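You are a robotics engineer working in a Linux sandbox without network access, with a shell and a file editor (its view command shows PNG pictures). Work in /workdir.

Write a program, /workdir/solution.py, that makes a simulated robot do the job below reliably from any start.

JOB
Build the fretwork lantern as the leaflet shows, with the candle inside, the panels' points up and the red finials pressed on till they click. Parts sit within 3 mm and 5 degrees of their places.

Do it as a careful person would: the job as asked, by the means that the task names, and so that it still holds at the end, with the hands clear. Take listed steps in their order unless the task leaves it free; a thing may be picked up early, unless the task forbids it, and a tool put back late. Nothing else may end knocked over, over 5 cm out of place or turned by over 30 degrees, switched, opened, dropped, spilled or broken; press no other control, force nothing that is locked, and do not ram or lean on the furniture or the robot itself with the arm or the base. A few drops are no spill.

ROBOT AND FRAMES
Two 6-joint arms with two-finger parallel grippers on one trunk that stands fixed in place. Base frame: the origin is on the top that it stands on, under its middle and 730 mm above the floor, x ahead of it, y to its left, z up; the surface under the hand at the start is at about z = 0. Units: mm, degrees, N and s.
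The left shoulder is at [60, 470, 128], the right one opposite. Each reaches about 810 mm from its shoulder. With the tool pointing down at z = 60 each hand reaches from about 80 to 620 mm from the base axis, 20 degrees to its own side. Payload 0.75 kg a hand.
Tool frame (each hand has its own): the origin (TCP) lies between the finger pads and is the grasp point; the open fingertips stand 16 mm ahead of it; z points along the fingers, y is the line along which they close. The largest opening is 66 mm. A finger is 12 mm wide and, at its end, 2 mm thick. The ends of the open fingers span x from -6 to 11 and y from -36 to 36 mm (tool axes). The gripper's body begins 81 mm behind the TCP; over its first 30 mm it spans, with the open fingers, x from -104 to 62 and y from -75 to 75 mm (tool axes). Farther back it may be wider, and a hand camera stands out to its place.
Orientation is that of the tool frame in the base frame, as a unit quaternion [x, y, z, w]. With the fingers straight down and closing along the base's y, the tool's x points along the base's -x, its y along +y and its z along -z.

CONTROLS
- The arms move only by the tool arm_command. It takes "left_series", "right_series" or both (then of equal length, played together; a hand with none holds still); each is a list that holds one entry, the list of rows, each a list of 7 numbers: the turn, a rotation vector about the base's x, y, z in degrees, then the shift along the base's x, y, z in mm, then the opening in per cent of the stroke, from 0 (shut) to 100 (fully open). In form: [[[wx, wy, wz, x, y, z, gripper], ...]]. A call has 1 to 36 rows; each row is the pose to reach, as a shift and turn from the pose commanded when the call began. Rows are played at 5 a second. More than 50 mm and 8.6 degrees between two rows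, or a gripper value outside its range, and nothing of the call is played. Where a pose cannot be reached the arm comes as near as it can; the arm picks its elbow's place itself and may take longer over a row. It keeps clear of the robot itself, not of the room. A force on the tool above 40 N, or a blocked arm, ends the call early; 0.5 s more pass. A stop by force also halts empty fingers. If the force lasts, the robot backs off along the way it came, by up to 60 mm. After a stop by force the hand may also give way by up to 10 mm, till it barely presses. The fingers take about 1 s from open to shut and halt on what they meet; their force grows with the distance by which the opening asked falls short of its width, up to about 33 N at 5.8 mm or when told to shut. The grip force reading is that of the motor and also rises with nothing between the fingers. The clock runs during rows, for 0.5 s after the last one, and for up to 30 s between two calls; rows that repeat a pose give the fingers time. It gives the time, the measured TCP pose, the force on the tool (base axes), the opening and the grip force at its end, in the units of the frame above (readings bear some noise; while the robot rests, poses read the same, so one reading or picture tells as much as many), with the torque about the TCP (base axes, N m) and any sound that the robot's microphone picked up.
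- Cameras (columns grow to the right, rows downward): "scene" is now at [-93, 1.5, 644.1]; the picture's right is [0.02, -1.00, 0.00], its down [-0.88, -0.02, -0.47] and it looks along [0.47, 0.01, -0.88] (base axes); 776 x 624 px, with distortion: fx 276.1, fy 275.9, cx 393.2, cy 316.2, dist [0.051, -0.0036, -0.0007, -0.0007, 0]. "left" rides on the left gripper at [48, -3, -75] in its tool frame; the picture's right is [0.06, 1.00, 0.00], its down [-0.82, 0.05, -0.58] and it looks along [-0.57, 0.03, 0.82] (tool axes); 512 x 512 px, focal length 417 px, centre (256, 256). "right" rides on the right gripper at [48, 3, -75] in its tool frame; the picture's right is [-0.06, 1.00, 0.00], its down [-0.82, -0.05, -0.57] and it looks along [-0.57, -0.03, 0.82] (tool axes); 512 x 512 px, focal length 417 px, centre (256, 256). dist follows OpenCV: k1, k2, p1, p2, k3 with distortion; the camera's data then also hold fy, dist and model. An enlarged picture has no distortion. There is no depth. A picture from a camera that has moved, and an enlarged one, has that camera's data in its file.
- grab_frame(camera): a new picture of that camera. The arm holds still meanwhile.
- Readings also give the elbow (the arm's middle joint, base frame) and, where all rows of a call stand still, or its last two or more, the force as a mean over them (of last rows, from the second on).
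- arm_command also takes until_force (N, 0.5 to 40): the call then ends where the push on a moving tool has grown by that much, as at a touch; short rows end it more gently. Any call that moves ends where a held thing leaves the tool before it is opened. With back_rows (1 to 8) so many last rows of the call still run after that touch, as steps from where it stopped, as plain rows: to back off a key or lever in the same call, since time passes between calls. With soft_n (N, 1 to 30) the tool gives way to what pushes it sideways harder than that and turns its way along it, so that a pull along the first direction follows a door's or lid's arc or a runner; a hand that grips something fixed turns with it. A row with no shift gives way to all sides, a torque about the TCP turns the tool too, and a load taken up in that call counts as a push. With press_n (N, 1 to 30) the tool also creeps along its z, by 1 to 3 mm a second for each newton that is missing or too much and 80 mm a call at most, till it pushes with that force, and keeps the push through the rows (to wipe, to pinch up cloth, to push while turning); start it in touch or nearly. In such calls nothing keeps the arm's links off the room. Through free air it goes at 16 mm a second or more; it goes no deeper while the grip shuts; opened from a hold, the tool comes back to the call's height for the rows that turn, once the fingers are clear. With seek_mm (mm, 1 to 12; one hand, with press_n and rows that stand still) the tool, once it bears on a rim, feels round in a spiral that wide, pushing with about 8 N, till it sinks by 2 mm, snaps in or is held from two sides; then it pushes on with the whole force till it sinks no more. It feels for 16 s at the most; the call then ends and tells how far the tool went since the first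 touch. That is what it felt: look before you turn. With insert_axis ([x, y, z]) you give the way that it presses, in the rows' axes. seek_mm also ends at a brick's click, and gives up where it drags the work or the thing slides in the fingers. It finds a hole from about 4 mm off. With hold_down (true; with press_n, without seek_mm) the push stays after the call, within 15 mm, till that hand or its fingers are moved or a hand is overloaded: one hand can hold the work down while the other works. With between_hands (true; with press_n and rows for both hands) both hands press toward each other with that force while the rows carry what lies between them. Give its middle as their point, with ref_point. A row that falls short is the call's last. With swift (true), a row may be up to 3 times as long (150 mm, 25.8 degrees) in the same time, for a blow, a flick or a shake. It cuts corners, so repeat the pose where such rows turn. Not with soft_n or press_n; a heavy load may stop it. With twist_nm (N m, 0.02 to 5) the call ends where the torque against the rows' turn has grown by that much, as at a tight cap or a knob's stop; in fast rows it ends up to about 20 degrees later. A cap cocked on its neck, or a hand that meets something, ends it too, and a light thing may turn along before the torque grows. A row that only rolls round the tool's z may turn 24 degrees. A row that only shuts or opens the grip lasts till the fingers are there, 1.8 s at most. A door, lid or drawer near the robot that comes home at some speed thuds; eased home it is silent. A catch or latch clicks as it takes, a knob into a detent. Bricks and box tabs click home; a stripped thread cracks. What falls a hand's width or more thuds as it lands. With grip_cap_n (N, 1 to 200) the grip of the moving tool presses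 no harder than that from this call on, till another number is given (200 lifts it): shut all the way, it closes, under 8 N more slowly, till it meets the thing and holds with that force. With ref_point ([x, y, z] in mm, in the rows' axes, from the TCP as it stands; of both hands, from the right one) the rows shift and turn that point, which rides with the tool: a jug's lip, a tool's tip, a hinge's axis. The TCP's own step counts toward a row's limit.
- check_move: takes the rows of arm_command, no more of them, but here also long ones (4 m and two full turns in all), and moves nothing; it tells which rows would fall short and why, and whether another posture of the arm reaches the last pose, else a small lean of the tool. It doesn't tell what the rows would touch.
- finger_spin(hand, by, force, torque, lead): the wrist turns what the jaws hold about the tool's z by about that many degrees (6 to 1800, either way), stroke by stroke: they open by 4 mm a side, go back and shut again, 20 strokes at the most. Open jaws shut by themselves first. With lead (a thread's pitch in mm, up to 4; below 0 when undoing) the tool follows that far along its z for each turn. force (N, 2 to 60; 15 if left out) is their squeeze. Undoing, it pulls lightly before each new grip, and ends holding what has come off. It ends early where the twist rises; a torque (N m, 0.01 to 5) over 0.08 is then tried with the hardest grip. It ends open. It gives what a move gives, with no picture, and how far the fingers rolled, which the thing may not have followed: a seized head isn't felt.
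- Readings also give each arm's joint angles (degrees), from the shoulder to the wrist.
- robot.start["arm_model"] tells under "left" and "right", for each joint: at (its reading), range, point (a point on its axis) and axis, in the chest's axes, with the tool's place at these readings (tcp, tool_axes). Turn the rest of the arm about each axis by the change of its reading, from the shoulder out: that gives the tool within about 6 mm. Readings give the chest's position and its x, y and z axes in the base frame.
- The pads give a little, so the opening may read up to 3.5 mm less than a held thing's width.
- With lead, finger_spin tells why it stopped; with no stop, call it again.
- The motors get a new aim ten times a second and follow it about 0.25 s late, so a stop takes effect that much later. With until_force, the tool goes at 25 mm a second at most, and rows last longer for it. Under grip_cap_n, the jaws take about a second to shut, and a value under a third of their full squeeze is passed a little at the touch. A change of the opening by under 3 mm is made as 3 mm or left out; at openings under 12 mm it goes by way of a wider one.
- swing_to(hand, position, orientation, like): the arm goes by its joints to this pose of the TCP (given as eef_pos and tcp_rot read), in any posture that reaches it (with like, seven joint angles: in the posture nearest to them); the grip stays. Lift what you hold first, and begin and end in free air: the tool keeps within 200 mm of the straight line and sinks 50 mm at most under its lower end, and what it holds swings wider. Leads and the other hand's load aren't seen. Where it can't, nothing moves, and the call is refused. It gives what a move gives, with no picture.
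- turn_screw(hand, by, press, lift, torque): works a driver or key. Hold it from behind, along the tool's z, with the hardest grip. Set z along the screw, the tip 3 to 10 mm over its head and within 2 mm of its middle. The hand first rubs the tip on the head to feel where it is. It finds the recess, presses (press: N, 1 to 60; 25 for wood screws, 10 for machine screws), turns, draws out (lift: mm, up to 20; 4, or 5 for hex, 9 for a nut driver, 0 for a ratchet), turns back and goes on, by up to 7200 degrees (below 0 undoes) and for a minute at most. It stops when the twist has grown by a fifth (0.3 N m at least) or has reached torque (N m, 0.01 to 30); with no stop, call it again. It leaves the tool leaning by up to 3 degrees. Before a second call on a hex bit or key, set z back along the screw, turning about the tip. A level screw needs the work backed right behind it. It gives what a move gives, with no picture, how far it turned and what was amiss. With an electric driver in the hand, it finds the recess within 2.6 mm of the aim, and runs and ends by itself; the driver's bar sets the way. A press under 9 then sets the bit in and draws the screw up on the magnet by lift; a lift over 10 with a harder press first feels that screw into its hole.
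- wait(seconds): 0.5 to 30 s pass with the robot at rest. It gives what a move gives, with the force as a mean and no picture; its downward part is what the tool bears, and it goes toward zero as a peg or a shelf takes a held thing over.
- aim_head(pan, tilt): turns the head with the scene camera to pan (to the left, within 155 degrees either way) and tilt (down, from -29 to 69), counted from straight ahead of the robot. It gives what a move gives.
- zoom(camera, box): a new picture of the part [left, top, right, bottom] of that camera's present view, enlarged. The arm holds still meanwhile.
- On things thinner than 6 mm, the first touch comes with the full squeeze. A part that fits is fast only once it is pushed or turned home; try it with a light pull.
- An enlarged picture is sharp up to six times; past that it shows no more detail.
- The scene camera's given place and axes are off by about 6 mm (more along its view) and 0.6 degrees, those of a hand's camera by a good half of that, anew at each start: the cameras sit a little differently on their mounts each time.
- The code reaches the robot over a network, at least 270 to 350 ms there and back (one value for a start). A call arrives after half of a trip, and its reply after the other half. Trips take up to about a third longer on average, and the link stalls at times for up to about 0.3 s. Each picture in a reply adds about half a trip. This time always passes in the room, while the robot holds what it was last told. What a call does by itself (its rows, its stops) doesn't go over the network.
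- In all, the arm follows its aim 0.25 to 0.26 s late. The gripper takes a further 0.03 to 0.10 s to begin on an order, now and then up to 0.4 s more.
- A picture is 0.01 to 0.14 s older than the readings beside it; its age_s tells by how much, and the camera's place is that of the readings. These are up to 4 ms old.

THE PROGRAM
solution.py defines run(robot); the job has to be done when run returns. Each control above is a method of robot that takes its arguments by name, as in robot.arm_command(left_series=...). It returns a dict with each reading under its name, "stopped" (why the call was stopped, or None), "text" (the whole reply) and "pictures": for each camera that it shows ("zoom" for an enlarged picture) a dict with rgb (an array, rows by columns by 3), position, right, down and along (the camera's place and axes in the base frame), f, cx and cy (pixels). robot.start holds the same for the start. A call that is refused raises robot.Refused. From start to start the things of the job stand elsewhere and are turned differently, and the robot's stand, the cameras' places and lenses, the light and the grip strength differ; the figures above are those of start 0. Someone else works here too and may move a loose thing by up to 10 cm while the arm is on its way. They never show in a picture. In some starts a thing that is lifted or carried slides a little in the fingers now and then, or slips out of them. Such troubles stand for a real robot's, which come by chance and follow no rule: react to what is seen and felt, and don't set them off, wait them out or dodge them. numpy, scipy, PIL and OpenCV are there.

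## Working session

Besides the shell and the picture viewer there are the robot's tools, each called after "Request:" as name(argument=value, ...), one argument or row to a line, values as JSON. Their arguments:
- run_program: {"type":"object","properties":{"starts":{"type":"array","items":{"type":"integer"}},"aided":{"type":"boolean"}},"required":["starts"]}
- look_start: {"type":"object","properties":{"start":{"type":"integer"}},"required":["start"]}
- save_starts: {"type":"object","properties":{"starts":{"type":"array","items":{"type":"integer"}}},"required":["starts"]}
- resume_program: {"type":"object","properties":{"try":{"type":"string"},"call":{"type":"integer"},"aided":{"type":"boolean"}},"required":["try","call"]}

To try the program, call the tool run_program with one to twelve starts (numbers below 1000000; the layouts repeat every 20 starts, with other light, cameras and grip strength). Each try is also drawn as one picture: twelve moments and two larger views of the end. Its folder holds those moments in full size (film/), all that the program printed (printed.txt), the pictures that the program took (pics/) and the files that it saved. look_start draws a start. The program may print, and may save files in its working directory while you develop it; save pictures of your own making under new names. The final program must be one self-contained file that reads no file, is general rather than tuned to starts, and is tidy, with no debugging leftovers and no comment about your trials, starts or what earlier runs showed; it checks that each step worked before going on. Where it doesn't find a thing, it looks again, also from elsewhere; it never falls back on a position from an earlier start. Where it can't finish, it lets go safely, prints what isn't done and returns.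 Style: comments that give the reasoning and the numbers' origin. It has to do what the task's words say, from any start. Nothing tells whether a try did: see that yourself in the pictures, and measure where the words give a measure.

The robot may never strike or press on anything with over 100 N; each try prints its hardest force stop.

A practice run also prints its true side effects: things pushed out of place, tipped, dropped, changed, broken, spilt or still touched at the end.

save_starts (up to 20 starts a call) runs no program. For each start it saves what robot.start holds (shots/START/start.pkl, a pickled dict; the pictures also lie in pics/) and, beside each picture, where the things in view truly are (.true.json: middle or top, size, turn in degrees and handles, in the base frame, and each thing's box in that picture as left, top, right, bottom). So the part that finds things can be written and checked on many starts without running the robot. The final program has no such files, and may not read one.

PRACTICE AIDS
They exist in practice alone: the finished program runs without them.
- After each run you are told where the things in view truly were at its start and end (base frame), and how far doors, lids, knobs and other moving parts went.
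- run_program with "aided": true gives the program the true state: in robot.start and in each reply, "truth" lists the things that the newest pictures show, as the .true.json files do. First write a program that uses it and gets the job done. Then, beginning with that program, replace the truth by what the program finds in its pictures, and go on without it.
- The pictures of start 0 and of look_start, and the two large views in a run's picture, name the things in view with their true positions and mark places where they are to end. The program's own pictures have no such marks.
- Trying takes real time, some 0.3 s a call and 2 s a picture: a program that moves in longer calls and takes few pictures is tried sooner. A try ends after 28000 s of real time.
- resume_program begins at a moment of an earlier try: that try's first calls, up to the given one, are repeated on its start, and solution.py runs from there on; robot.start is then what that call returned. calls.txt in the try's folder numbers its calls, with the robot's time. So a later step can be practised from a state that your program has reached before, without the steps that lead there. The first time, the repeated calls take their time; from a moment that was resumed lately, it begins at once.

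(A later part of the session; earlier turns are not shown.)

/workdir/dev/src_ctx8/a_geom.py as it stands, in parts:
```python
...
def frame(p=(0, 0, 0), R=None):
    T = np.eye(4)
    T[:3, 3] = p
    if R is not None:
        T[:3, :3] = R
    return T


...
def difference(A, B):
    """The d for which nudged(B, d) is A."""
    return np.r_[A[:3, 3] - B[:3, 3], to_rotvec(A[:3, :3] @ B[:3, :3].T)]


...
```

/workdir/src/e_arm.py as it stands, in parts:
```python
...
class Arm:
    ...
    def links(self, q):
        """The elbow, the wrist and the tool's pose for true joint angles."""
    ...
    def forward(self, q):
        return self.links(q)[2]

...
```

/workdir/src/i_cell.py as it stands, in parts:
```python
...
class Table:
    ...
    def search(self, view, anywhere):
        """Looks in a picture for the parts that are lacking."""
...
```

Request:
run_program(
  starts=[25,50],
)

```text
start 25: the program ran to its end; ended at 1474 s after 648 calls; force stops 0; side effects: none; picture: runs/038_start25/film.png
truly, at the start (base frame, mm): lantern foot middle [108.0, 209.0, 11.0], turned 134.0 degrees; grooved post middle [223.0, 286.0, 75.0], turned 0.0 degrees; fretwork panel middle [353.0, 272.0, 56.0], turned 0.0 degrees; grooved post middle [223.0, 232.0, 75.0], turned 90.0 degrees; fretwork panel middle [353.0, 218.0, 56.0], turned 0.0 degrees; grooved post middle [223.0, 178.0, 75.0], turned -90.0 degrees; fretwork panel middle [353.0, 168.0, 56.0], turned 0.0 degrees; grooved post middle [223.0, 124.0, 75.0], turned 0.0 degrees; fretwork panel middle [353.0, 118.0, 56.0], turned 0.0 degrees; brass candle cup middle [241.0, -238.0, 7.0], turned 68.0 degrees; votive candle middle [386.0, -37.0, 20.0], turned 10.0 degrees; lantern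 roof middle [398.0, -205.0, 17.0], turned -90.0 degrees; brass cowl middle [91.0, -244.0, 20.0], turned 33.0 degrees; wooden finial middle [300.0, -401.0, 12.0], turned 104.0 degrees; wooden finial middle [326.0, 63.0, 12.0], turned -43.0 degrees; wooden finial middle [257.0, 38.0, 12.0], turned -90.0 degrees
truly, at the end (base frame, mm): lantern foot middle [282.0, 11.0, 11.0], turned -120.0 degrees; grooved post middle [265.0, 74.0, 77.0], turned 60.0 degrees; fretwork panel middle [259.0, -29.0, 74.0], turned -29.0 degrees; grooved post middle [219.0, -6.0, 77.0], turned 150.0 degrees; fretwork panel middle [304.0, 51.0, 74.0], turned -30.0 degrees; grooved post middle [345.0, 28.0, 77.0], turned -29.0 degrees; fretwork panel middle [241.0, 33.0, 74.0], turned -120.0 degrees; grooved post middle [299.0, -52.0, 77.0], turned -120.0 degrees; lantern roof middle [282.0, 11.0, 132.0], turned -30.0 degrees; brass cowl middle [281.0, 10.0, 150.0], turned -10.0 degrees; wooden finial middle [219.0, -6.0, 149.0], turned 120.0 degrees; wooden finial middle [345.0, 28.0, 149.0], turned 52.0 degrees; wooden finial middle [265.0, 74.0, 149.0], turned 91.0 degrees; wooden finial middle [299.0, -52.0, 149.0], turned 170.0 degrees; sliding fretwork lid middle [106.0, 740.0, 22.0], turned -90.0 degrees
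The lantern is built.

start 50: the program ran to its end; ended at 1303 s after 590 calls; force stops 0; side effects: none; picture: runs/038_start50/film.png
truly, at the start (base frame, mm): lantern foot middle [246.0, 8.0, 11.0], turned -93.0 degrees; grooved post middle [173.0, 336.0, 75.0], turned 0.0 degrees; fretwork panel middle [303.0, 322.0, 56.0], turned 0.0 degrees; grooved post middle [173.0, 282.0, 75.0], turned 90.0 degrees; fretwork panel middle [303.0, 268.0, 56.0], turned 0.0 degrees; grooved post middle [173.0, 228.0, 75.0], turned -90.0 degrees; fretwork panel middle [303.0, 218.0, 56.0], turned 0.0 degrees; grooved post middle [173.0, 174.0, 75.0], turned 0.0 degrees; fretwork panel middle [303.0, 168.0, 56.0], turned 0.0 degrees; brass candle cup middle [42.0, -166.0, 7.0], turned -49.0 degrees; votive candle middle [383.0, 9.0, 20.0], turned 137.0 degrees; lantern roof middle [348.0, -155.0, 17.0], turned -90.0 degrees; brass cowl middle [207.0, -284.0, 20.0], turned -100.0 degrees; wooden finial middle [230.0, -186.0, 12.0], turned 90.0 degrees; wooden finial middle [116.0, 14.0, 12.0], turned -22.0 degrees; wooden finial middle [76.0, -34.0, 12.0], turned 59.0 degrees
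truly, at the end (base frame, mm): lantern foot middle [256.0, 68.0, 11.0], turned -104.0 degrees; grooved post middle [200.0, 34.0, 77.0], turned 166.0 degrees; fretwork panel middle [300.0, 57.0, 74.0], turned -104.0 degrees; grooved post middle [222.0, 124.0, 77.0], turned 76.0 degrees; fretwork panel middle [267.0, 113.0, 74.0], turned -14.0 degrees; grooved post middle [289.0, 12.0, 77.0], turned -104.0 degrees; fretwork panel middle [211.0, 80.0, 74.0], turned -104.0 degrees; grooved post middle [311.0, 102.0, 77.0], turned -14.0 degrees; fretwork panel middle [245.0, 23.0, 74.0], turned 166.0 degrees; brass candle cup middle [256.0, 68.0, 24.0], turned -62.0 degrees; votive candle middle [256.0, 69.0, 40.0], turned 167.0 degrees; lantern roof middle [256.0, 68.0, 132.0], turned -14.0 degrees; brass cowl middle [256.0, 69.0, 150.0], turned -70.0 degrees; wooden finial middle [289.0, 12.0, 149.0], turned 74.0 degrees; wooden finial middle [200.0, 34.0, 149.0], turned -36.0 degrees; wooden finial middle [222.0, 124.0, 149.0], turned 14.0 degrees
The lantern is built.
```

```bash
cd /workdir && for s in 25 50; do grep -A200 -m1 "panel direct" runs/038_start$s/log.txt | grep -v "settle\|checkpoint\|seen" | awk '/roof/{exit} {print}' | sed -E 's/ +/ /g; s/\[ /[/g' | cut -c1-150 | head -70; done
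```

```text
307 689 panel direct left 3.0 lean 10 [348.6, 272.1, 4.1, -2.7, 0.2, 0.5] [259.3, -26.6, 22.0, 0.0, 0.0, -29.2]
317 715 hold [-0.18 0.08 0.39 0.22 -0.22 0.07] 3.1
318 722 lookout -1.7 [-134.77 -263.69 112.95] 24
322 727 reg 0.94/359 [-0.24 -0.1 0.26] 0.74/799 [0.92 -0.17 0.21] 0.95/884 [0.21 0.05 -0.22]
322 727 guides [-0.04 -0.38 -0.25 -0.39]
322 727 aim 0 miss [-0.24 -1.37 27.72] turn [0.46 0.28 0.25] reg [-0.32 0.22 0.33]
331 745 reg 0.97/345 [-0.16 0.26 -0.05] 0.72/635 [0.67 -0.28 0.45] 0.87/810 [0.63 0.01 -0.86]
331 745 guides [-0.1 -0.5 0.29 -0.86]
331 745 try 1 miss [-0.99 1.22 -3.88] -3.8 turn [0.31 -0.24 0.29] F [-1.9, 1.6, -2.1] reg [-0.04 0.6 0.08]
332 750 lower 87 0.0 [-0.68 1.98 85.54 0.33 0.15 0.27] [-1.0, 2.0, -0.9]
333 754 lower 59 0.0 [-1.14 1.03 58.22 0.01 0.12 -0.09] [0.1, -0.7, 0.3]
334 757 lower 31 0.0 [-0.31 0.96 29.46 0.33 0.12 0.06] [-0.4, -0.3, -0.3]
335 761 lower 0 3.0 [-0.3 0.17 -0.16 0.03 -0.03 0.1 ] [0.9, -2.2, 2.2]
340 765 reg 0.94/401 [-0.16 0.26 0.33] 0.77/616 [0.81 -0.65 0.54] 0.95/546 [0.42 0.02 -0.7 ]
340 765 left at 0.9 225 [0.84 -0.64 0.15 0.17 0.08 0.19] 3
340 765 panel direct left 3.4 lean 30 [349.6, 122.1, 4.1, -0.5, 3.5, -179.6] [321.8, -9.0, 22.0, 0.0, 0.0, 60.6]
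350 795 SLID 0.99 [2.44 -0.75 0.23 -1.53 -0.58 0.26]
350 795 hold [3.47 3.21 1.29 -1.28 0.49 -0.81] 3.1
352 809 lookout -1.59 [186.74 -169.54 129.86] 24
356 817 reg 0.84/294 [-0.16 0.2 2. ] 0.83/768 [-0.07 0.1 0.12] 0.95/886 [0.26 0.04 -0.24]
356 817 SLID 0.85 [0.45 -0.32 2.83 -1.11 -1.13 -0.1 ]
356 817 guides [-0.12 -0.36 -0.6 -0.5 ]
356 817 aim 0 miss [2.68 0.23 30.52] turn [-0.75 -1.28 0.34] reg [-0.04 0.27 1.98]
363 831 reg 0.94/281 [-0.21 0.51 2.09] 0.82/653 [0.02 0.03 0.22] 0.95/831 [0.24 0.06 -0.21]
363 831 guides [-0.14 -0.4 -0.64 -0.5 ]
363 831 try 1 miss [0.41 0.24 -5.7 ] -5.6 turn [-0.17 0.02 -0.21] F [0.7, -1.7, -0.3] reg [-0.07 0.63 2.06]
364 837 lower 85 0.0 [-0.14 0.4 85.15 -0.05 -0.16 -0.09] [-1.1, 2.5, -1.6]
365 841 lower 57 0.0 [0.73 0.73 55.48 0.1 -0.22 -0.12] [0.2, -0.7, -0.9]
366 844 lower 29 0.0 [0.51 -1.11 30.32 -0.32 -0.12 0.1 ] [0.7, -0.9, 0.5]
367 848 lower 0 3.0 [-0.1 -0.95 0.54 -0.46 -0.22 0.1 ] [0.5, -1.5, 2.0]
372 853 reg 0.89/309 [-0.07 0.51 0.56] 0.77/550 [0.01 -0.34 0.29] 0.84/723 [0.49 0.11 -0.81]
372 853 left at 0.8 196 [0.61 0.47 0.16 -0.36 -0.23 -0.28] 3
372 853 panel direct left 0.5 lean 0 [346.5, 220.9, 5.9, 1.9, 0.8, 0.6] [304.1, 53.7, 22.0, 0.0, 0.0, -29.3]
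380 879 hold [-1.87 0.03 1.41 0.23 -0.61 0.05] 3.1
381 884 lookout -1.85 [-126.69 -310.35 129.44] 27
385 890 reg 0.88/316 [-0.22 0.41 0.45] 0.79/524 [0.28 -0.08 1.02] 0.86/815 [0.68 0.02 -0.97]
385 890 guides [-0.16 -0.03 -0.67 -0.66]
385 890 aim 0 miss [1.12 -1.77 28.48] turn [0.2 0.01 -0.44] reg [0.22 0.01 0.48]
394 907 reg 0.79/276 [-0.31 0.22 0.26] 0.79/492 [0.8 0.1 0.46] 0.83/755 [0.75 0.02 -1.09]
394 907 guides [-0.3 0.4 -0.51 -0.68]
394 907 try 1 miss [-0.37 -0.69 -6.98] -7.0 turn [-0.12 0.07 -0.25] F [1.0, -1.4, 0.0] reg [-0.46 0.2 0.3 ]
395 914 lower 84 0.0 [0.72 -0.8 83.78 -0.29 -0.12 0.08] [0.6, -2.4, 0.7]
396 917 lower 56 0.0 [-1.29 1.94 53.22 0.17 0.14 -0.06] [-0.9, 0.6, -1.5]
397 921 lower 28 0.0 [0.12 0.56 24.24 0.2 0.04 -0.07] [1.0, -1.0, -0.6]
398 924 lower 0 3.0 [1.17 -1.44 -0.13 -0.31 -0.14 0.2 ] [0.7, -0.2, 3.2]
403 928 reg 0.95/289 [0.11 0.12 0.46] 0.85/472 [0.98 0.13 0.8 ] 0.94/657 [0.12 0.07 -0.07]
403 928 left at 0.92 121 [-0.54 0.13 -0.22 -0.12 -0.25 0.18] 3
403 928 panel direct left 0.4 lean 10 [348.8, 172.0, 4.4, 2.2, 0.4, 0.5] [241.3, 36.2, 22.0, -0.0, -0.0, -119.4]
406 940 panel direct left 0.4 lean 10 [349.5, 177.8, 3.7, 4.3, 0.9, 0.7] [241.3, 36.2, 22.0, -0.0, -0.0, -119.4]
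413 954 hold [-0.71 -0.07 -1. 0.32 -0.62 0.07] 3.1
414 962 lookout -1.71 [230.86 -205.96 84.31] 21
418 970 reg 0.89/320 [0.02 0.29 -0.13] 0.80/538 [-0.23 0.57 -0.12] 0.94/652 [0.12 0.09 -0.07]
418 970 guides [0.03 -0.17 -0.53 -0.48]
418 970 aim 0 miss [-2.16 0.01 31.39] turn [-0.41 0.13 -0.42] reg [0.1 0.3 -0.11]
427 987 reg 0.92/229 [-0.03 0.24 -0.19] 0.74/513 [-0.15 0.22 0.01] 0.72/485 [0.07 0.1 0.16]
427 987 guides [-0.06 -0.19 -1.66 0.62]
427 987 try 1 miss [-2.76 -1.02 0.13] 0.7 turn [-0.84 0.06 -0.62] F [0.8, -3.1, 3.9] reg [0.03 0.3 -0.18]
431 992 reg 0.90/233 [-0.2 0.26 -0.04] 0.81/532 [-0.23 0.43 -0.12] 0.94/509 [-0.18 0.11 0.5 ]
431 992 guides [-0.03 -0.24 -0.49 -0.37]
431 992 aim 1 miss [-4.3 -0.31 4.76] turn [-0.98 0.44 0.1 ] reg [-0.08 0.35 -0.02]
438 1004 reg 0.91/230 [0.27 0.32 0.32] 0.74/521 [0.48 -0.15 0.86] 0.90/483 [0.02 0.13 1.52]
438 1004 guides [0.07 -0.27 -0.38 -0.34]
438 1004 try 2 miss [-0.74 -0.09 -4.13] -4.0 turn [-0.35 -0.24 0.24] F [-0.3, 1.4, -0.6] reg [0.38 0.8 0.27]
439 1011 lower 87 0.0 [0.8 0.7 85.82 0.32 0.05 0.38] [-0.7, 3.0, -1.7]
440 1014 lower 59 0.0 [-0.24 0.27 61.26 -0.19 0.04 0.31] [-1.3, 3.8, -1.2]
441 1018 lower 31 0.0 [0.49 1.69 28.74 0.26 -0.17 0.22] [0.9, 0.7, -2.6]
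442 1022 lower 0 3.0 [3.42 0.81 -1.06 0.05 -0.32 0.48] [1.6, -1.8, 5.3]
447 1026 reg 0.90/265 [-0.3 0.28 1.98] 0.76/512 [-0.43 0.02 0.11] 0.91/317 [-0.19 0.02 0.4 ]
447 1026 left at 0.62 184 [-0.14 -0.05 -0.04 0.31 0.01 0.72] 3
447 1026 left at 0.7 73 [0.06 -0.06 -0.09 -0.02 0.09 0.17] 2
237 515 panel direct left 0.5 lean 0 [316.8, 315.8, 3.7, -2.4, 0.1, -0.7] [309.0, 52.0, 22.0, -0.0, -0.0, -104.9]
245 533 hold [-1.2 0.3 0.08 0.06 -0.31 0.14] 3.0
246 541 lookout -1.05 [173.12 -316.05 190.11] 4
250 548 reg 0.95/512 [0.2 0.3 0.68] 0.93/810 [0.07 -0.08 0.88] 0.95/1005 [0.26 0.06 -0.16]
250 548 guides [0.03 -0.21 0.06 -0.21]
250 548 aim 0 miss [-2.53 0.68 25.68] turn [0.49 0.1 0.5 ] reg [0.17 0.14 0.68]
260 567 reg 0.94/469 [-0.21 0.31 0.44] 0.93/727 [0.11 -0.35 0.8 ] 0.93/952 [0.34 0.07 -0.32]
260 567 guides [0.01 -0.26 0.07 -0.25]
260 567 try 1 miss [-0.51 0.84 -6.21] -6.1 turn [-0.1 -0.01 -0.02] F [0.5, -1.1, -0.4] reg [-0.34 0.16 0.47]
261 572 lower 85 0.0 [-1.52 3.5 82.95 0.63 0.35 -0.02] [0.6, 1.6, -1.5]
262 576 lower 57 0.0 [-0.13 0.13 59.18 -0.21 -0.06 -0.05] [1.2, -2.6, 0.2]
263 580 lower 29 0.0 [-0.6 0.73 33.1 -0.28 -0.1 -0.07] [-0.5, 0.8, -0.4]
266 580 reg 0.58/269 [-0.8 -0.05 0.17] 0.76/751 [-0.3 0.1 0.41] 0.80/836 [0.33 0.06 -0.33]
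266 580 looked [-1.39 1.1 33.16] 0.3
267 585 lower 29 8.0 [0.15 0.81 26.22 -0.43 -0.18 -0.06] [-0.7, 2.2, -1.7]
268 589 lower 0 3.0 [0.44 0.11 1.85 -0.33 -0.23 0.04] [-0.9, 1.8, -0.7]
273 593 reg 0.90/424 [0.05 0.28 0.13] 0.94/818 [0.21 -0.35 0.88] 0.93/877 [-0.18 -0.01 0.78]
273 593 left at 0.91 172 [0.69 -0.69 -0.09 -0.05 0.23 0.08] 3
273 593 panel direct left 0.3 lean 10 [315.2, 265.1, 4.1, 2.3, 0.2, -0.7] [276.4, 108.2, 22.0, 0.0, 0.0, -15.0]
282 621 hold [-1.59 0.05 0.76 0.2 -0.67 0.13] 3.0
283 626 lookout -1.8 [-125.69 -370.27 131.66] 29
287 631 reg 0.93/534 [-0.2 0.34 0.79] 0.90/847 [-0.73 -1.3 0.74] 0.94/929 [-0.17 -0.01 0.67]
287 631 guides [-0.06 -0.32 0.43 0.14]
287 631 aim 0 miss [1.29 -1.27 28.49] turn [0.5 -0.2 -0.2] reg [0.12 0.28 0.78]
294 644 reg 0.88/392 [-0.24 0.29 0.86] 0.84/823 [-0.85 -1.56 0.76] 0.83/888 [-0.25 0.09 0.55]
294 644 guides [0.18 -0.31 0.39 -1.8 ]
294 644 try 1 miss [-2. -0.23 -4.56] -4.5 turn [-0.03 0.08 -0.2 ] F [-0.3, -0.4, -1.1] reg [-0.38 0.37 0.85]
295 649 lower 86 0.0 [-0.25 -0.33 86.16 -0.06 0.03 -0.22] [1.5, -1.8, 0.6]
296 653 lower 58 0.0 [-0.88 -0.08 57.34 0.09 0.17 -0.11] [2.2, -1.5, 0.4]
297 656 lower 30 0.0 [-0.65 0.82 30.85 0.07 0.01 0. ] [-0.3, -0.6, -0.8]
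298 660 lower 0 3.0 [-0.66 0.13 0.04 -0.01 0.15 -0.07] [-0.6, 1.0, 1.5]
303 664 reg 0.87/388 [0.59 0.42 0.18] 0.88/761 [-0.65 -1.59 0.79] 0.93/811 [-0.85 -0.07 2. ]
303 664 left at 0.85 190 [-0.19 0.86 0.04 -0.27 0.14 0.19] 3
303 664 panel direct left 0.3 lean 10 [314.6, 215.2, 4.0, 2.4, 0.2, -0.7] [220.0, 75.8, 22.0, -0.0, -0.0, -105.1]
311 685 hold [-0.25 0.04 -0.08 0.14 -0.24 0.14] 3.0
312 693 lookout -1.51 [206.66 -191.9 103.78] 13
316 700 reg 0.86/429 [-0.04 0.14 0.56] 0.97/665 [0.26 -0.39 0.51] 0.95/741 [-0.91 -0.05 2.13]
316 700 SLID 0.83 [0.23 0.8 -0.85 4.48 -1.34 0.09]
316 700 guides [0.04 0.19 0.29 -0.03]
316 700 aim 0 miss [1.14 5.21 28.51] turn [4.4 -1.23 0.09] reg [-0.3 0.31 0.47]
325 717 reg 0.96/377 [-0.06 0.22 0.65] 0.96/638 [0.1 -0.38 0.5 ] 0.92/655 [-0.62 -0.01 1.65]
325 717 guides [0. 0.06 0.33 0.04]
325 717 try 1 miss [-1.77 0.46 -0.4 ] -0.3 turn [-0.04 0.14 0.07] F [0.3, -0.2, 2.5] reg [-0.2 0.33 0.59]
329 722 reg 0.95/411 [0.08 0.26 0.86] 0.97/667 [0.1 -0.32 0.5 ] 0.94/694 [-0.78 -0.01 1.86]
329 722 guides [0.03 0.12 0.27 -0. ]
329 722 aim 1 miss [-1.9 -0.44 8.07] turn [-0.2 -0.04 0.04] reg [-0.13 0.4 0.78]
336 735 reg 0.87/354 [0.81 0.06 0.9 ] 0.93/633 [1.11 -0.4 0.61] 0.92/649 [0.06 -0.08 2.46]
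336 735 guides [0.13 -0.19 0.17 -0.07]
336 735 try 2 miss [-0.76 -0.46 -4.16] -4.1 turn [-0.07 -0.01 -0.2 ] F [-0.6, 0.3, -0.4] reg [0.49 -0.16 0.8 ]
337 741 lower 87 0.0 [-0.17 0.08 84.35 0.11 -0.06 -0.14] [0.5, -0.7, -0.6]
338 745 lower 59 0.0 [-0.12 -0.21 57.61 0.11 0.16 -0.06] [-0.3, -1.2, 0.3]
339 748 lower 31 0.0 [0.38 -0.86 30.24 0. -0.08 -0.06] [0.5, -0.4, -0.3]
340 752 lower 0 3.0 [1. -1.58 -0.67 -0.32 -0.06 0.2 ] [0.9, -2.1, 3.7]
345 756 reg 0.93/330 [-0.03 0.06 1.17] 0.95/631 [0.3 -0.55 0.64] 0.91/401 [-0.26 0.06 0.9 ]
345 756 left at 0.83 127 [0.68 -0.2 -0.45 0.15 0.11 -0.05] 3
345 756 panel direct left 0.5 lean 10 [313.4, 164.9, 4.2, 2.4, 0.3, -0.7] [252.5, 19.2, 22.0, 0.0, 0.0, 165.2]
355 785 hold [-2.85 0.07 0.43 0.19 -1.04 0.12] 3.0
357 797 lookout -1.81 [-72.95 -344.51 109.62] 25
361 803 reg 0.95/409 [0.09 0.43 0.71] 0.82/791 [-0.27 -0.84 0.76] 0.94/657 [-0.61 0.03 1.64]
361 803 guides [0.07 0.08 0.14 -0.18]
361 803 aim 0 miss [-0.18 0.51 27.26] turn [0.19 -0.08 0.52] reg [0.11 0.53 0.74]
368 816 reg 0.96/275 [0.51 0.47 0.85] 0.77/604 [0.58 0.45 0. ] 0.69/609 [-0.18 -0.09 1.23]
368 816 guides [1.73 0.61 0.11 -0.19]
368 816 try 1 miss [-0.55 1.41 -0.02] -0.0 turn [-0.43 0.12 -1.37] F [-0.1, 0.0, 1.6] reg [0.73 0.46 0.87]
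372 821 reg 0.94/324 [0.07 0.23 0.72] 0.78/664 [-0.24 -0.53 0.71] 0.94/623 [-0.67 0.04 1.56]
372 821 guides [0.05 0.16 0.14 -0.22]
372 821 aim 1 miss [-0.34 2.83 2.17] turn [-0.13 -0.21 -0.45] reg [0.07 0.34 0.76]
379 833 reg 0.94/278 [-0. 0.57 -0.06] 0.76/598 [0.11 0.42 0.14] 0.90/597 [-0.4 -0.04 1.2 ]
379 833 guides [0.09 0.17 -0.08 -0.43]
379 833 try 2 miss [-0.62 -1.39 -0.02] 0.2 turn [-0.21 0.31 -0.44] F [-0.8, 0.6, 2.4] reg [-0.34 0.98 0.05]
```

View /workdir/runs/038_start50/film.png

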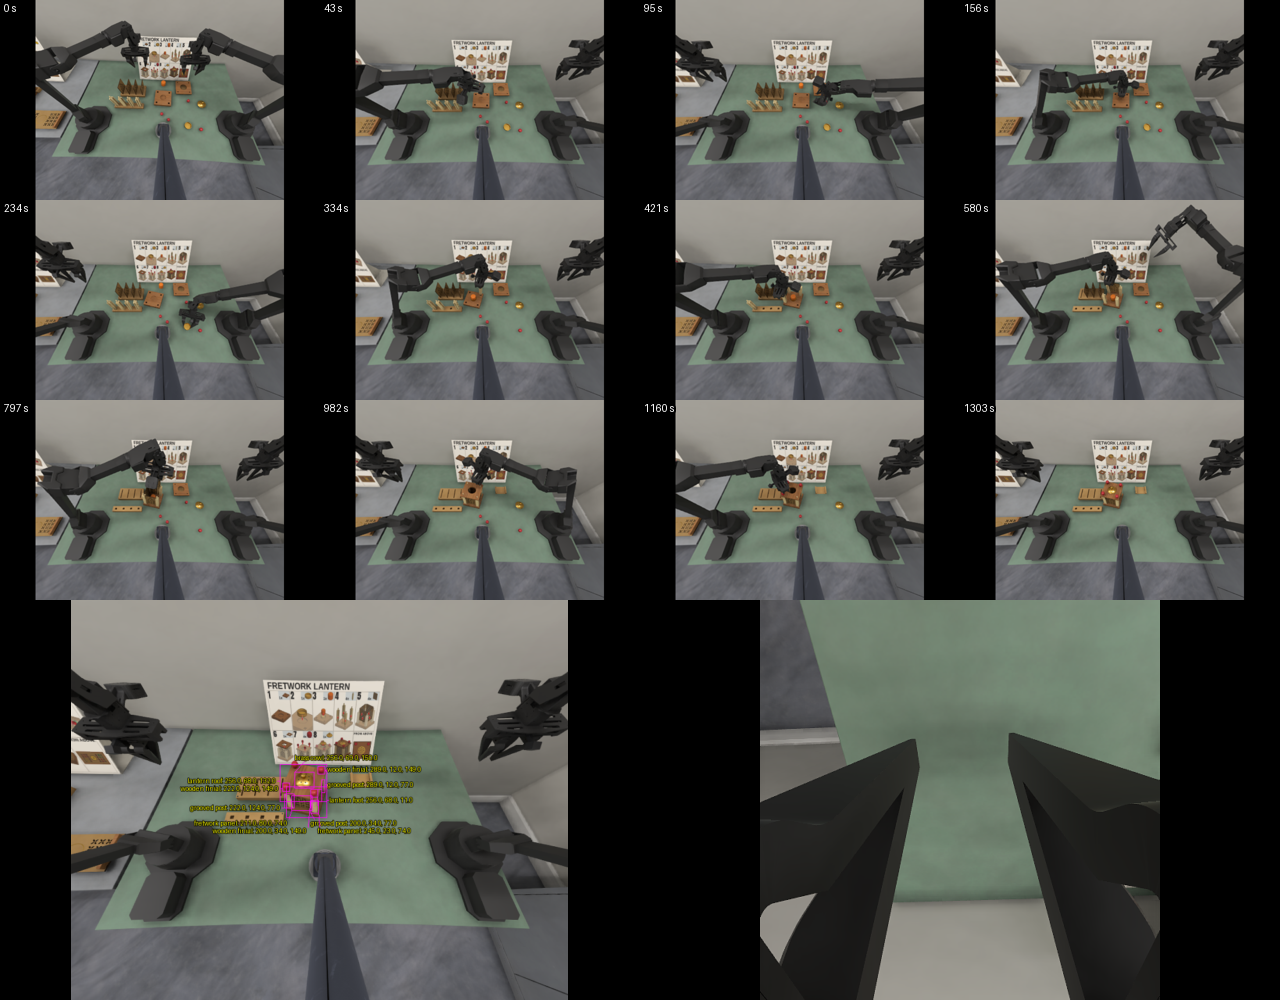

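```bash
cd /workdir && ls runs/038_start50/film | tail -3; python3 - <<'EOF'
import cv2,glob,numpy as np
R='/workdir/runs/038_start50/'
ims=[cv2.resize(cv2.imread(R+'fit/%04d.jpg'%n),(480,480)) for n in (368,325)]
f=sorted(glob.glob(R+'film/*.png'))
a=[cv2.imread(x) for x in f]; a=[x for x in a if x.shape[1]>700][-1]; print(a.shape)
ims.append(cv2.resize(a[225:345,305:425],(480,480),interpolation=cv2.INTER_CUBIC))
cv2.imwrite('/tmp/v.png',np.hstack(ims))
EOF
```

```text
09_982s.png
10_1160s.png
11_1303s.pngTraceback (most recent call last):
  File "<stdin>", line 5, in <module>
IndexError: list index out of range
```

View /tmp/v.png

```text
The path /tmp/v.png does not exist. Please provide a valid path.
```

```bash
cd /workdir && python3 - <<'EOF'
import cv2,glob,numpy as np
R='/workdir/runs/038_start50/'
ims=[cv2.resize(cv2.imread(R+'fit/%04d.jpg'%n),(480,480)) for n in (368,325)]
a=cv2.imread(R+'film/11_1303s.png'); h,w=a.shape[:2]; print(a.shape)
ims.append(cv2.resize(a[int(.38*h):int(.58*h),int(.39*w):int(.39*w)+int(.2*h)],(480,480),interpolation=cv2.INTER_CUBIC))
cv2.imwrite('/tmp/v.png',np.hstack(ims))
EOF
```

```text
(400, 640, 3)
```

View /tmp/v.png

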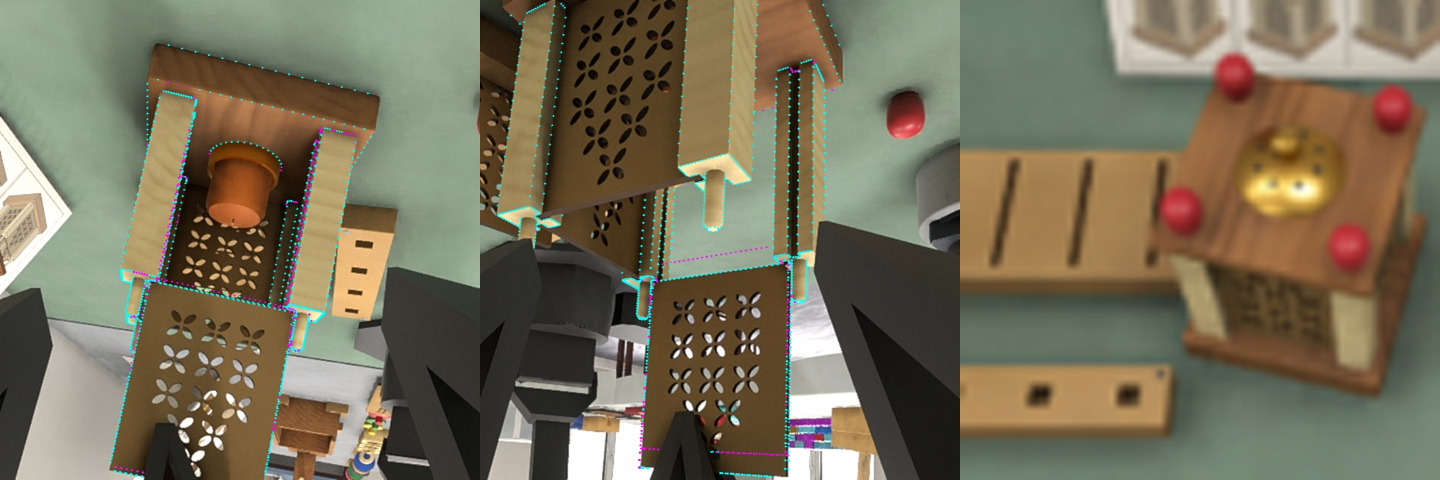

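```bash
cd /workdir && ls dev | tr '\n' ' '; grep -l check_move dev/*.py; f=$(grep -l check_move dev/*.py | xargs ls -t | head -1); echo $f; cat $f | cut -c1-220; python3 - <<'EOF'
import pickle
s=pickle.load(open('/workdir/shots/15/start.pkl','rb'))
for j in s['arm_model']['right']['joints'] if 'joints' in s['arm_model']['right'] else [s['arm_model']['right']]: print(j)
EOF
ls runs | grep "start15\|start35"; tail -c 1500 runs/033_*/printed.txt
```

```text
__pycache__ build.py cal0.pkl common.py cp.py crop.py ed.py entries.py hands.pkl held.pkl kin.py layouts.py lg lib0.py lint.py load.py mock.py mockall mont.py own.pkl plot.py resume.txt src_ctx8 stats.py t_det.py t_fine.py t_foot.py t_head.py t_measure.py t_one.py t_ov.py t_plan.py t_post.py t_reach.py t_refind.py t_rest.py t_run.py t_self.py t_tiles.py dev/lint.py
dev/t_reach.py
dev/t_self.py
dev/lint.py
"""static checks of solution.py: call signatures, undefined names, unused defs/locals, unknown attributes, long lines"""
import ast,sys,builtins,collections,symtable,re
import numpy as np, cv2, itertools
text=open('/workdir/solution.py').read(); tree=ast.parse(text)
defs=collections.defaultdict(list)
for n in ast.walk(tree):
    if isinstance(n,ast.ClassDef):
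        for m in n.body:
            if isinstance(m,ast.FunctionDef):
                deco=[getattr(d,'id','') for d in m.decorator_list]; m.skip=0 if 'staticmethod' in deco else 1
                if m.name=='__init__': defs[n.name].append(m)
for n in ast.walk(tree):
    if isinstance(n,ast.FunctionDef): defs[n.name].append(n)
def accepts(d,c):
    a=d.args; names=[x.arg for x in a.args][getattr(d,'skip',0):]; need=names[:len(names)-len(a.defaults)]
    if any(isinstance(x,ast.Starred) for x in c.args) or any(k.arg is None for k in c.keywords): return True
    if len(c.args)>len(names) and not a.vararg: return False
    given=set(names[:len(c.args)])
    for k in c.keywords:
        if k.arg in given or (k.arg not in names+[x.arg for x in a.kwonlyargs] and not a.kwarg): return False
        given.add(k.arg)
    return set(need)<=given
for c in ast.walk(tree):
    if isinstance(c,ast.Call):
        name=getattr(c.func,'id',None) or getattr(c.func,'attr',None)
        if isinstance(c.func,ast.Attribute) and ast.unparse(c.func.value).split('.')[0] in('np','cv2','itertools','pickle','os'): continue
        if name in defs and name!='__init__' and not any(accepts(d,c) for d in defs[name]): print('signature',c.lineno,ast.unparse(c)[:90])
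top=symtable.symtable(text,'s','exec'); glob={s.get_name() for s in top.get_symbols() if s.is_assigned() or s.is_imported() or s.is_namespace()}
def walk(t):
    for s in t.get_symbols():
        if s.is_global() and s.is_referenced() and s.get_name() not in glob and not hasattr(builtins,s.get_name()): print('undefined',t.get_name(),s.get_name())
    for c in t.get_children(): walk(c)
walk(top)
loads=collections.Counter(); stores=set()
for n in ast.walk(tree):
    if isinstance(n,ast.Name): (loads.update([n.id]) if isinstance(n.ctx,ast.Load) else stores.add(n.id))
    if isinstance(n,ast.Attribute): (loads.update([n.attr]) if isinstance(n.ctx,ast.Load) else stores.add(n.attr))
known=set(dir(np.ndarray)+dir(list)+dir(dict)+dir(str)+dir(set)+dir(np.random.Generator))|stores|set(defs)|{'aim_head','grab_frame','zoom','arm_command','start','Refused','check_move','swing_to','wait','__name__'}
for n in ast.walk(tree):
    if isinstance(n,ast.Attribute) and n.attr not in known and ast.unparse(n.value).split('.')[0] not in('np','cv2','itertools','pickle','os','time','Rotation'): print('attribute?',n.lineno,ast.unparse(n)[:80])
if '-a' in sys.argv:
    print('unused:',sorted(k for k in set(defs)|stores if not loads[k] and not k.startswith('_') and k!='run'))
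    for f in ast.walk(tree):
        if isinstance(f,ast.FunctionDef):
            used={n.id for n in ast.walk(f) if isinstance(n,ast.Name) and isinstance(n.ctx,ast.Load)}
            idle=({n.id for n in ast.walk(f) if isinstance(n,ast.Name)}|{a.arg for a in f.args.args})-used-{'_','self'}
            if idle: print('idle in',f.name,idle)
    print('long:',[i+1 for i,l in enumerate(text.split('\n')) if len(l)>120])
{'at': [63.7, 36.61, 0.0, 38.19, 0.09, 106.58, 63.14], 'range': [[-175.0, 175.0], [-104.0, 70.0], [0.0, 0.0], [2.0, 178.0], [-175.0, 175.0], [-105.0, 126.0], [-175.0, 175.0]], 'point': [[60.0, -470.0, -48.0], [60.0, -470.0, 0.0], [60.0, -470.0, 0.0], [160.4, -266.7, 205.3], [246.0, -93.7, 257.8], [288.7, -7.2, 284.0], [287.5, -9.4, 179.3]], 'axis': [[0.0, 0.0, 1.0], [-0.8965, 0.4431, 0.0], [0.0, 0.0, 0.0], [-0.8965, 0.4431, 0.0], [0.4276, 0.8651, 0.2622], [-0.8967, 0.4427, 0.0016], [-0.0121, -0.0209, -0.9997]], 'slides': [False, False, False, False, False, False, False], 'tcp': [286.4, -11.4, 84.3], 'tool_axes': [[-0.9999, -0.0094, 0.0115], [-0.0096, 0.9997, -0.0208], [-0.0113, -0.0209, -0.9997]]}
033_start15
034_start15tail: cannot open 'runs/033_*/printed.txt' for reading: No such file or directory
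```

```bash
cd /workdir && cat dev/t_reach.py | cut -c1-220; for r in 033 034; do ls runs/${r}_start15 | tr '\n' ' '; echo; cut -c1-330 runs/${r}_start15/log.txt | head -14; done
```

```text
def run(robot):
    print(robot.start["arm_model"]["right"])
    arms={n:Arm(robot,n) for n in("left","right")}
    def ask(n,T):
        a=arms[n]; start=frame(robot.start[n+"_eef_pos"],Rotation.from_quat(robot.start[n+"_tcp_rot"]).as_matrix())
        row=np.r_[np.roll(difference(T,start),3),50].tolist()
        try: t=robot.check_move(**{n+"_series":[[row]]})["text"]
        except robot.Refused as e: t='REFUSED '+str(e)
        print(n,T[:3,3].round(),T[:3,2].round(2),a.readings(T).round(),t[:420].replace('\n',' | '))
    for yaw,lean in ((180,0),(90,0),(180,30),(200,45),(200,56),(150,45),(90,45)):
        ask("right",frame([-69,-99,25],pointing(yaw,lean)))
    for yaw,lean in ((90,0),(180,0),(180,30),(180,45)):
        ask("right",frame([10,-275,25],pointing(yaw,lean)))
    for p,yaw,lean in (((23,234),128,0),((23,234),-52,0),((85,226),38,0),((85,226),218,0),((85,226),218,15),((31,296),38,0),((93,288),128,0)):
        ask("left",frame([*p,35],pointing(yaw,lean)))
pics 
calls.txt film film.png pics printed.txt solution.py cut: runs/033_start15/log.txt: No such file or directory
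cut: runs/034_start15/log.txt: No such file or directory
```

```bash
cd /workdir && cut -c1-420 runs/034_start15/printed.txt | tail -18; cat dev/build.py
```

```text
right [-69. -99.  25.] [ 0.  0. -1.] [109.  17. 107.   0.  55. -71.] right hand would fall short: row 1 (row 1: the arm would meet the robot's body; short by 261.0 mm and 114.0 degrees; no clear posture reaches the last pose from here)
right [-69. -99.  25.] [ 0.  0. -1.] [109.  17. 107.   0.  55.  19.] right hand would fall short: row 1 (row 1: the arm would meet the robot's body; short by 264.0 mm and 57.0 degrees; no clear posture reaches the last pose from here)
right [-69. -99.  25.] [-0.5   0.   -0.87] [  94.   18.  114.   39.   53. -110.] right hand would fall short: row 1 (row 1: the arm would meet the robot's body; short by 168.0 mm and 74.0 degrees; no clear posture reaches the last pose from here)
right [-69. -99.  25.] [-0.66 -0.24 -0.71] [  89.   28.  103.   44.   74. -133.] right hand would fall short: row 1 (row 1: the arm would meet the robot's body; short by 262.0 mm and 104.0 degrees; no clear posture reaches the last pose from here)
right [-69. -99.  25.] [-0.78 -0.28 -0.56] [  86.   33.  101.   50.   81. -138.] right hand would fall short: row 1 (row 1: the arm would meet the robot's body; short by 262.0 mm and 104.0 degrees; no clear posture reaches the last pose from here)
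right [-69. -99.  25.] [-0.61  0.35 -0.71] [  91.   13.  131.   79.   38. -125.] right hand would fall short: row 1 (row 1: the arm would meet the robot's body; short by 178.0 mm and 66.0 degrees; no clear posture reaches the last pose from here)
right [-69. -99.  25.] [ 0.    0.71 -0.71] [ 119.    8.  139. -110.   22.  134.] right hand would fall short: row 1 (row 1: the arm would meet the robot's body; short by 285.0 mm and 69.0 degrees; no clear posture reaches the last pose from here)
right [  10. -275.   25.] [ 0.  0. -1.] [104. -14. 148.   0.  46.  14.] right hand would fall short: row 1 (row 1: the arm would meet the robot's body; short by 184.0 mm and 39.0 degrees; no clear posture reaches the last pose from here; it does with the tool turned by [0.0, 30.0, 0.0] degrees about the base axes)
right [  10. -275.   25.] [ 0.  0. -1.] [104. -14. 148.   0.  46. -76.] right hand would fall short: row 1 (row 1: the arm would meet the robot's body; short by 182.0 mm and 77.0 degrees; no clear posture reaches the last pose from here; it does with the tool turned by [0.0, 30.0, -1.0] degrees about the base axes)
right [  10. -275.   25.] [-0.5   0.   -0.87] [  76.   -8.  150.   37.   53. -131.] every row is in reach
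right [  10. -275.   25.] [-0.71  0.   -0.71] [  65.    1.  149.   46.   62. -149.] right hand would fall short: row 1 (row 1: joint 6 at its end (1 is at the shoulder); short by 147.0 mm and 62.0 degrees; another posture of the arm reaches the last pose)
left [ 23. 234.  35.] [ 0.  0. -1.] [  99.   -9.  140.    0.   48. -133.] left hand would fall short: row 1 (row 1: the arm would meet the robot's body; short by 122.0 mm and 41.0 degrees; no clear posture reaches the last pose from here; it does with the tool turned by [-18.0, 24.0, 0.0] degrees about the base axes)
left [ 23. 234.  35.] [ 0.  0. -1.] [ 99.  -9. 140.   0.  48.  47.] left hand would fall short: row 1 (row 1: the arm would meet the robot's body; short by 122.0 mm and 17.0 degrees; no clear posture reaches the last pose from here; it does with the tool turned by [-18.0, 24.0, 0.0] degrees about the base axes)
left [ 85. 226.  35.] [ 0.  0. -1.] [ 84.  -7. 139.   0.  49. 122.] left hand would fall short: row 1 (row 1: the arm would meet the robot's body; short by 51.0 mm and 5.0 degrees; no clear posture reaches the last pose from here; it does with the tool turned by [-9.0, 12.0, 0.0] degrees about the base axes)
left [ 85. 226.  35.] [ 0.  0. -1.] [ 84.  -7. 139.   0.  49. -58.] left hand would fall short: row 1 (row 1: the arm would meet the robot's body; short by 44.0 mm and 19.0 degrees; no clear posture reaches the last pose from here; it does with the tool turned by [-9.0, 12.0, 0.0] degrees about the base axes)
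left [ 85. 226.  35.] [-0.2  -0.16 -0.97] [ 73. -10. 144.  21.  43. -84.] every row is in reach
left [ 31. 296.  35.] [ 0.  0. -1.] [ 99. -21. 151.   0.  49. 137.] left hand would fall short: row 1 (row 1: the arm would meet the robot's body; short by 98.0 mm and 11.0 degrees; no clear posture reaches the last pose from here; it does with the tool turned by [4.0, 30.0, 0.0] degrees about the base axes)
left [ 93. 288.  35.] [ 0.  0. -1.] [  80.  -19.  150.    0.   49. -152.] left hand would fall short: row 1 (row 1: joint 6 at its end (1 is at the shoulder); short by 54.0 mm and 21.0 degrees; no clear posture reaches the last pose from here; it does with the tool turned by [-15.0, 2.0, 0.0] degrees about the base axes)
"""build.py [tail...]: solution.py = src/*.py (+ a development tail); with no tail, lines marked '# dev' are dropped"""
import glob,sys
text=''.join(open(f).read() for f in sorted(glob.glob('/workdir/src/*.py')))
if len(sys.argv)==1: text=''.join(l for l in text.splitlines(True) if not l.rstrip().endswith('# dev'))
for t in sys.argv[1:]:
    text+='\n\n'+open(t).read()
open('/workdir/solution.py','w').write(text)
compile(text,'solution.py','exec')
print(len(text.split('\n')),'lines')
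```

Request:
look_start(
  start=15,
)

```text
clock: 0.0
left_eef_pos: [284.6, 344.0, 282.2]
left_tcp_rot: [0.002, 1.0, 0.004, -0.007]
left_wrist_force: [0.9, -0.2, 0.3]
left_torque: [0.0, 0.01, -0.03]
left_opening: 65.9
left_grasp_force: 0.0
left_joint angles: [29.3, -17.8, 0.0, 98.2, 0.0, 100.6, 29.1]
left_elbow: [30.0, 487.1, 432.0]
right_eef_pos: [286.4, -11.4, 212.2]
right_tcp_rot: [-0.004, 1.0, -0.011, -0.006]
right_wrist_force: [0.3, -0.7, 0.2]
right_torque: [-0.01, 0.01, 0.03]
right_opening: 65.9
right_grasp_force: 0.1
right_joint angles: [63.7, 36.6, 0.0, 38.2, 0.1, 106.6, 63.1]
right_elbow: [160.1, -266.8, 333.0]
chest position: [-0.1, -0.2, 128.1]
chest axes: [[1.0, 0.0, 0.0], [0.0, 1.0, 0.0], [0.0, 0.0, 1.0]]
head pan, tilt: [1.2, 64.6]
pictures: runs/039_start15/pics/000_scene.png, runs/039_start15/pics/000_right.png, runs/039_start15/pics/000_left.png
```

View /workdir/runs/039_start15/pics/000_scene.png

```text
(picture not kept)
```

```bash
cd /workdir && cat > dev/t_waist.py <<'EOF'
def log(*a): pass
def run(robot):
    import re
    n="right"; a=Arm(robot,n)
    start=frame(robot.start[n+"_eef_pos"],Rotation.from_quat(robot.start[n+"_tcp_rot"]).as_matrix())
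    for rest in ((-20,140,0,50,60),(0,120,0,55,60),(17,107,0,55,60),(30,100,0,50,60),(45,60,0,70,60),(0,60,0,90,60),(-30,90,0,90,60),(-50,120,0,90,60),(-12,20,0,40,60),
                 (33,101,50,81,0),(33,110,75,80,0),(20,130,80,70,0),(5,140,60,60,0),(45,85,70,90,0)):
        W=np.r_[64,68,72,np.arange(74,90,1.0),np.arange(90,130,4.0)]
        rows=[np.r_[np.roll(difference(a.forward(np.r_[w,rest]),start),3),50].tolist() for w in W]
        try: t=robot.check_move(**{n+"_series":[rows]})["text"]
        except robot.Refused as e: t='REFUSED '+str(e)
        k=re.search(r'row (\d+)',t)
        e,w,T=a.links(np.r_[W[int(k.group(1))-1] if k else 90,rest])
        print(rest,W[int(k.group(1))-1] if k else None,e.round(),w.round(),T[:3,3].round(),t[:170].replace('\n',' | '))
EOF
python3 dev/build.py dev/t_waist.py
```

```text
2263 lines
```

Request:
run_program(
  starts=[15],
)

```text
start 15: the program ran to its end; ended at 5 s after 14 calls; force stops 0; side effects: none; picture: runs/040_start15/film.png
truly, at the start (base frame, mm): lantern foot middle [58.0, 261.0, 11.0], turned 128.0 degrees; grooved post middle [173.0, 336.0, 75.0], turned 0.0 degrees; fretwork panel middle [303.0, 322.0, 56.0], turned 0.0 degrees; grooved post middle [173.0, 282.0, 75.0], turned 90.0 degrees; fretwork panel middle [303.0, 268.0, 56.0], turned 0.0 degrees; grooved post middle [173.0, 228.0, 75.0], turned -90.0 degrees; fretwork panel middle [303.0, 218.0, 56.0], turned 0.0 degrees; grooved post middle [173.0, 174.0, 75.0], turned 0.0 degrees; fretwork panel middle [303.0, 168.0, 56.0], turned 0.0 degrees; brass candle cup middle [267.0, -46.0, 7.0], turned -84.0 degrees; votive candle middle [199.0, -188.0, 20.0], turned -133.0 degrees; lantern roof middle [343.0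, -154.0, 17.0], turned -91.0 degrees; brass cowl middle [195.0, -318.0, 20.0], turned 153.0 degrees; wooden finial middle [254.0, 89.0, 12.0], turned 61.0 degrees; wooden finial middle [-69.0, -99.0, 12.0], turned 172.0 degrees; wooden finial middle [140.0, -104.0, 12.0], turned 70.0 degrees
truly, at the end (base frame, mm): lantern foot middle [58.0, 261.0, 11.0], turned 128.0 degrees; grooved post middle [173.0, 336.0, 75.0], turned 0.0 degrees; fretwork panel middle [303.0, 322.0, 56.0], turned 0.0 degrees; grooved post middle [173.0, 282.0, 75.0], turned 90.0 degrees; fretwork panel middle [303.0, 268.0, 56.0], turned 0.0 degrees; grooved post middle [173.0, 228.0, 75.0], turned -90.0 degrees; fretwork panel middle [303.0, 218.0, 56.0], turned 0.0 degrees; grooved post middle [173.0, 174.0, 75.0], turned 0.0 degrees; fretwork panel middle [303.0, 168.0, 56.0], turned 0.0 degrees; brass candle cup middle [267.0, -46.0, 7.0], turned -84.0 degrees; votive candle middle [199.0, -188.0, 20.0], turned -133.0 degrees; lantern roof middle [343.0, -154.0, 17.0], turned -91.0 degrees; brass cowl middle [195.0, -318.0, 20.0], turned 153.0 degrees; wooden finial middle [254.0, 89.0, 12.0], turned 61.0 degrees; wooden finial middle [-69.0, -99.0, 12.0], turned 172.0 degrees; wooden finial middle [140.0, -104.0, 12.0], turned 70.0 degrees
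298.] [173.  62. 221.] [177.  79.  22.] right hand would fall short: row 8, 9, 10, 11, 12, 13, 14, 15, 16, 17, 18, 19, 20, 21, 22, 23, 24, 25, 26, 27, 28, 29 (row 8: the arm would meet the robot's body; short b
(0, 60, 0, 90, 60) 78.0 [  72. -412.  428.] [ 126. -158.  578.] [147. -60. 405.] right hand would fall short: row 8, 9, 10, 11, 12, 13, 14, 15, 16, 17, 18, 19, 20, 21, 22, 23, 24, 25, 26, 27, 28, 29 (row 8: the arm would meet the robot's body; short b
(-30, 90, 0, 90, 60) 78.0 [  40. -566.  418.] [  94. -312.  568.] [ 114. -215.  395.] right hand would fall short: row 8, 9, 10, 11, 12, 13, 14, 15, 16, 17, 18, 19, 20, 21, 22, 23, 24, 25, 26, 27, 28, 29 (row 8: the arm would meet the robot's body; short b
(-50, 120, 0, 90, 60) 79.0 [  23. -658.  366.] [  77. -381.  469.] [  90. -314.  281.] right hand would fall short: row 9, 10, 11, 12, 13, 14, 15, 16, 17, 18, 19, 20, 21, 22, 23, 24, 25, 26, 27, 28, 29 (row 9: the arm would meet the robot's body; short by 6
(-12, 20, 0, 40, 60) 64.0 [  58. -474.  434.] [  76. -436.  731.] [ 142. -303.  865.] right hand would fall short: row 1, 2, 3, 4, 5, 6, 7, 8, 9, 10, 11, 12, 13, 14, 15, 16, 17, 18, 19, 20, 21, 22, 23, 24, 25, 26, 27, 28, 29 (row 1: the arm is stretched; s
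(33, 101, 50, 81, 0) 72.0 [ 126. -267.  347.] [193. -62. 139.] [ 29. -78.  26.] right hand would fall short: row 3, 4, 5, 6, 7, 8, 9, 10, 11, 12, 13, 14, 15, 16, 17, 18, 19, 20, 21, 22, 23, 24, 25, 26, 27, 28, 29 (row 3: the arm would meet the robot'
(33, 110, 75, 80, 0) 68.0 [ 140. -272.  347.] [ 208. -105.  108.] [ 24. -52.  49.] right hand would fall short: row 2, 3, 4, 5, 6, 7, 8, 9, 10, 11, 12, 13, 14, 15, 16, 17, 18, 19, 20, 21, 22, 23, 24, 25, 26, 27, 28, 29 (row 2: the arm would meet the rob
(20, 130, 80, 70, 0) 78.0 [  93. -315.  390.] [ 124. -168.  130.] [ -55. -124.   54.] right hand would fall short: row 8, 9, 10, 11, 12, 13, 14, 15, 16, 17, 18, 19, 20, 21, 22, 23, 24, 25, 26, 27, 28, 29 (row 8: the arm would meet the robot's body; short b
(5, 140, 60, 60, 0) 78.0 [  78. -386.  422.] [ 114. -218.  176.] [ -36. -200.   45.] right hand would fall short: row 8, 9, 10, 11, 12, 13, 14, 15, 16, 17, 18, 19, 20, 21, 22, 23, 24, 25, 26, 27, 28, 29 (row 8: the arm would meet the robot's body; short b
(45, 85, 70, 90, 0) 68.0 [ 155. -234.  298.] [241. -21. 105.] [51.  8. 53.] right hand would fall short: row 2, 3, 4, 5, 6, 7, 8, 9, 10, 11, 12, 13, 14, 15, 16, 17, 18, 19, 20, 21, 22, 23, 24, 25, 26, 27, 28, 29 (row 2: the arm would meet the rob
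```

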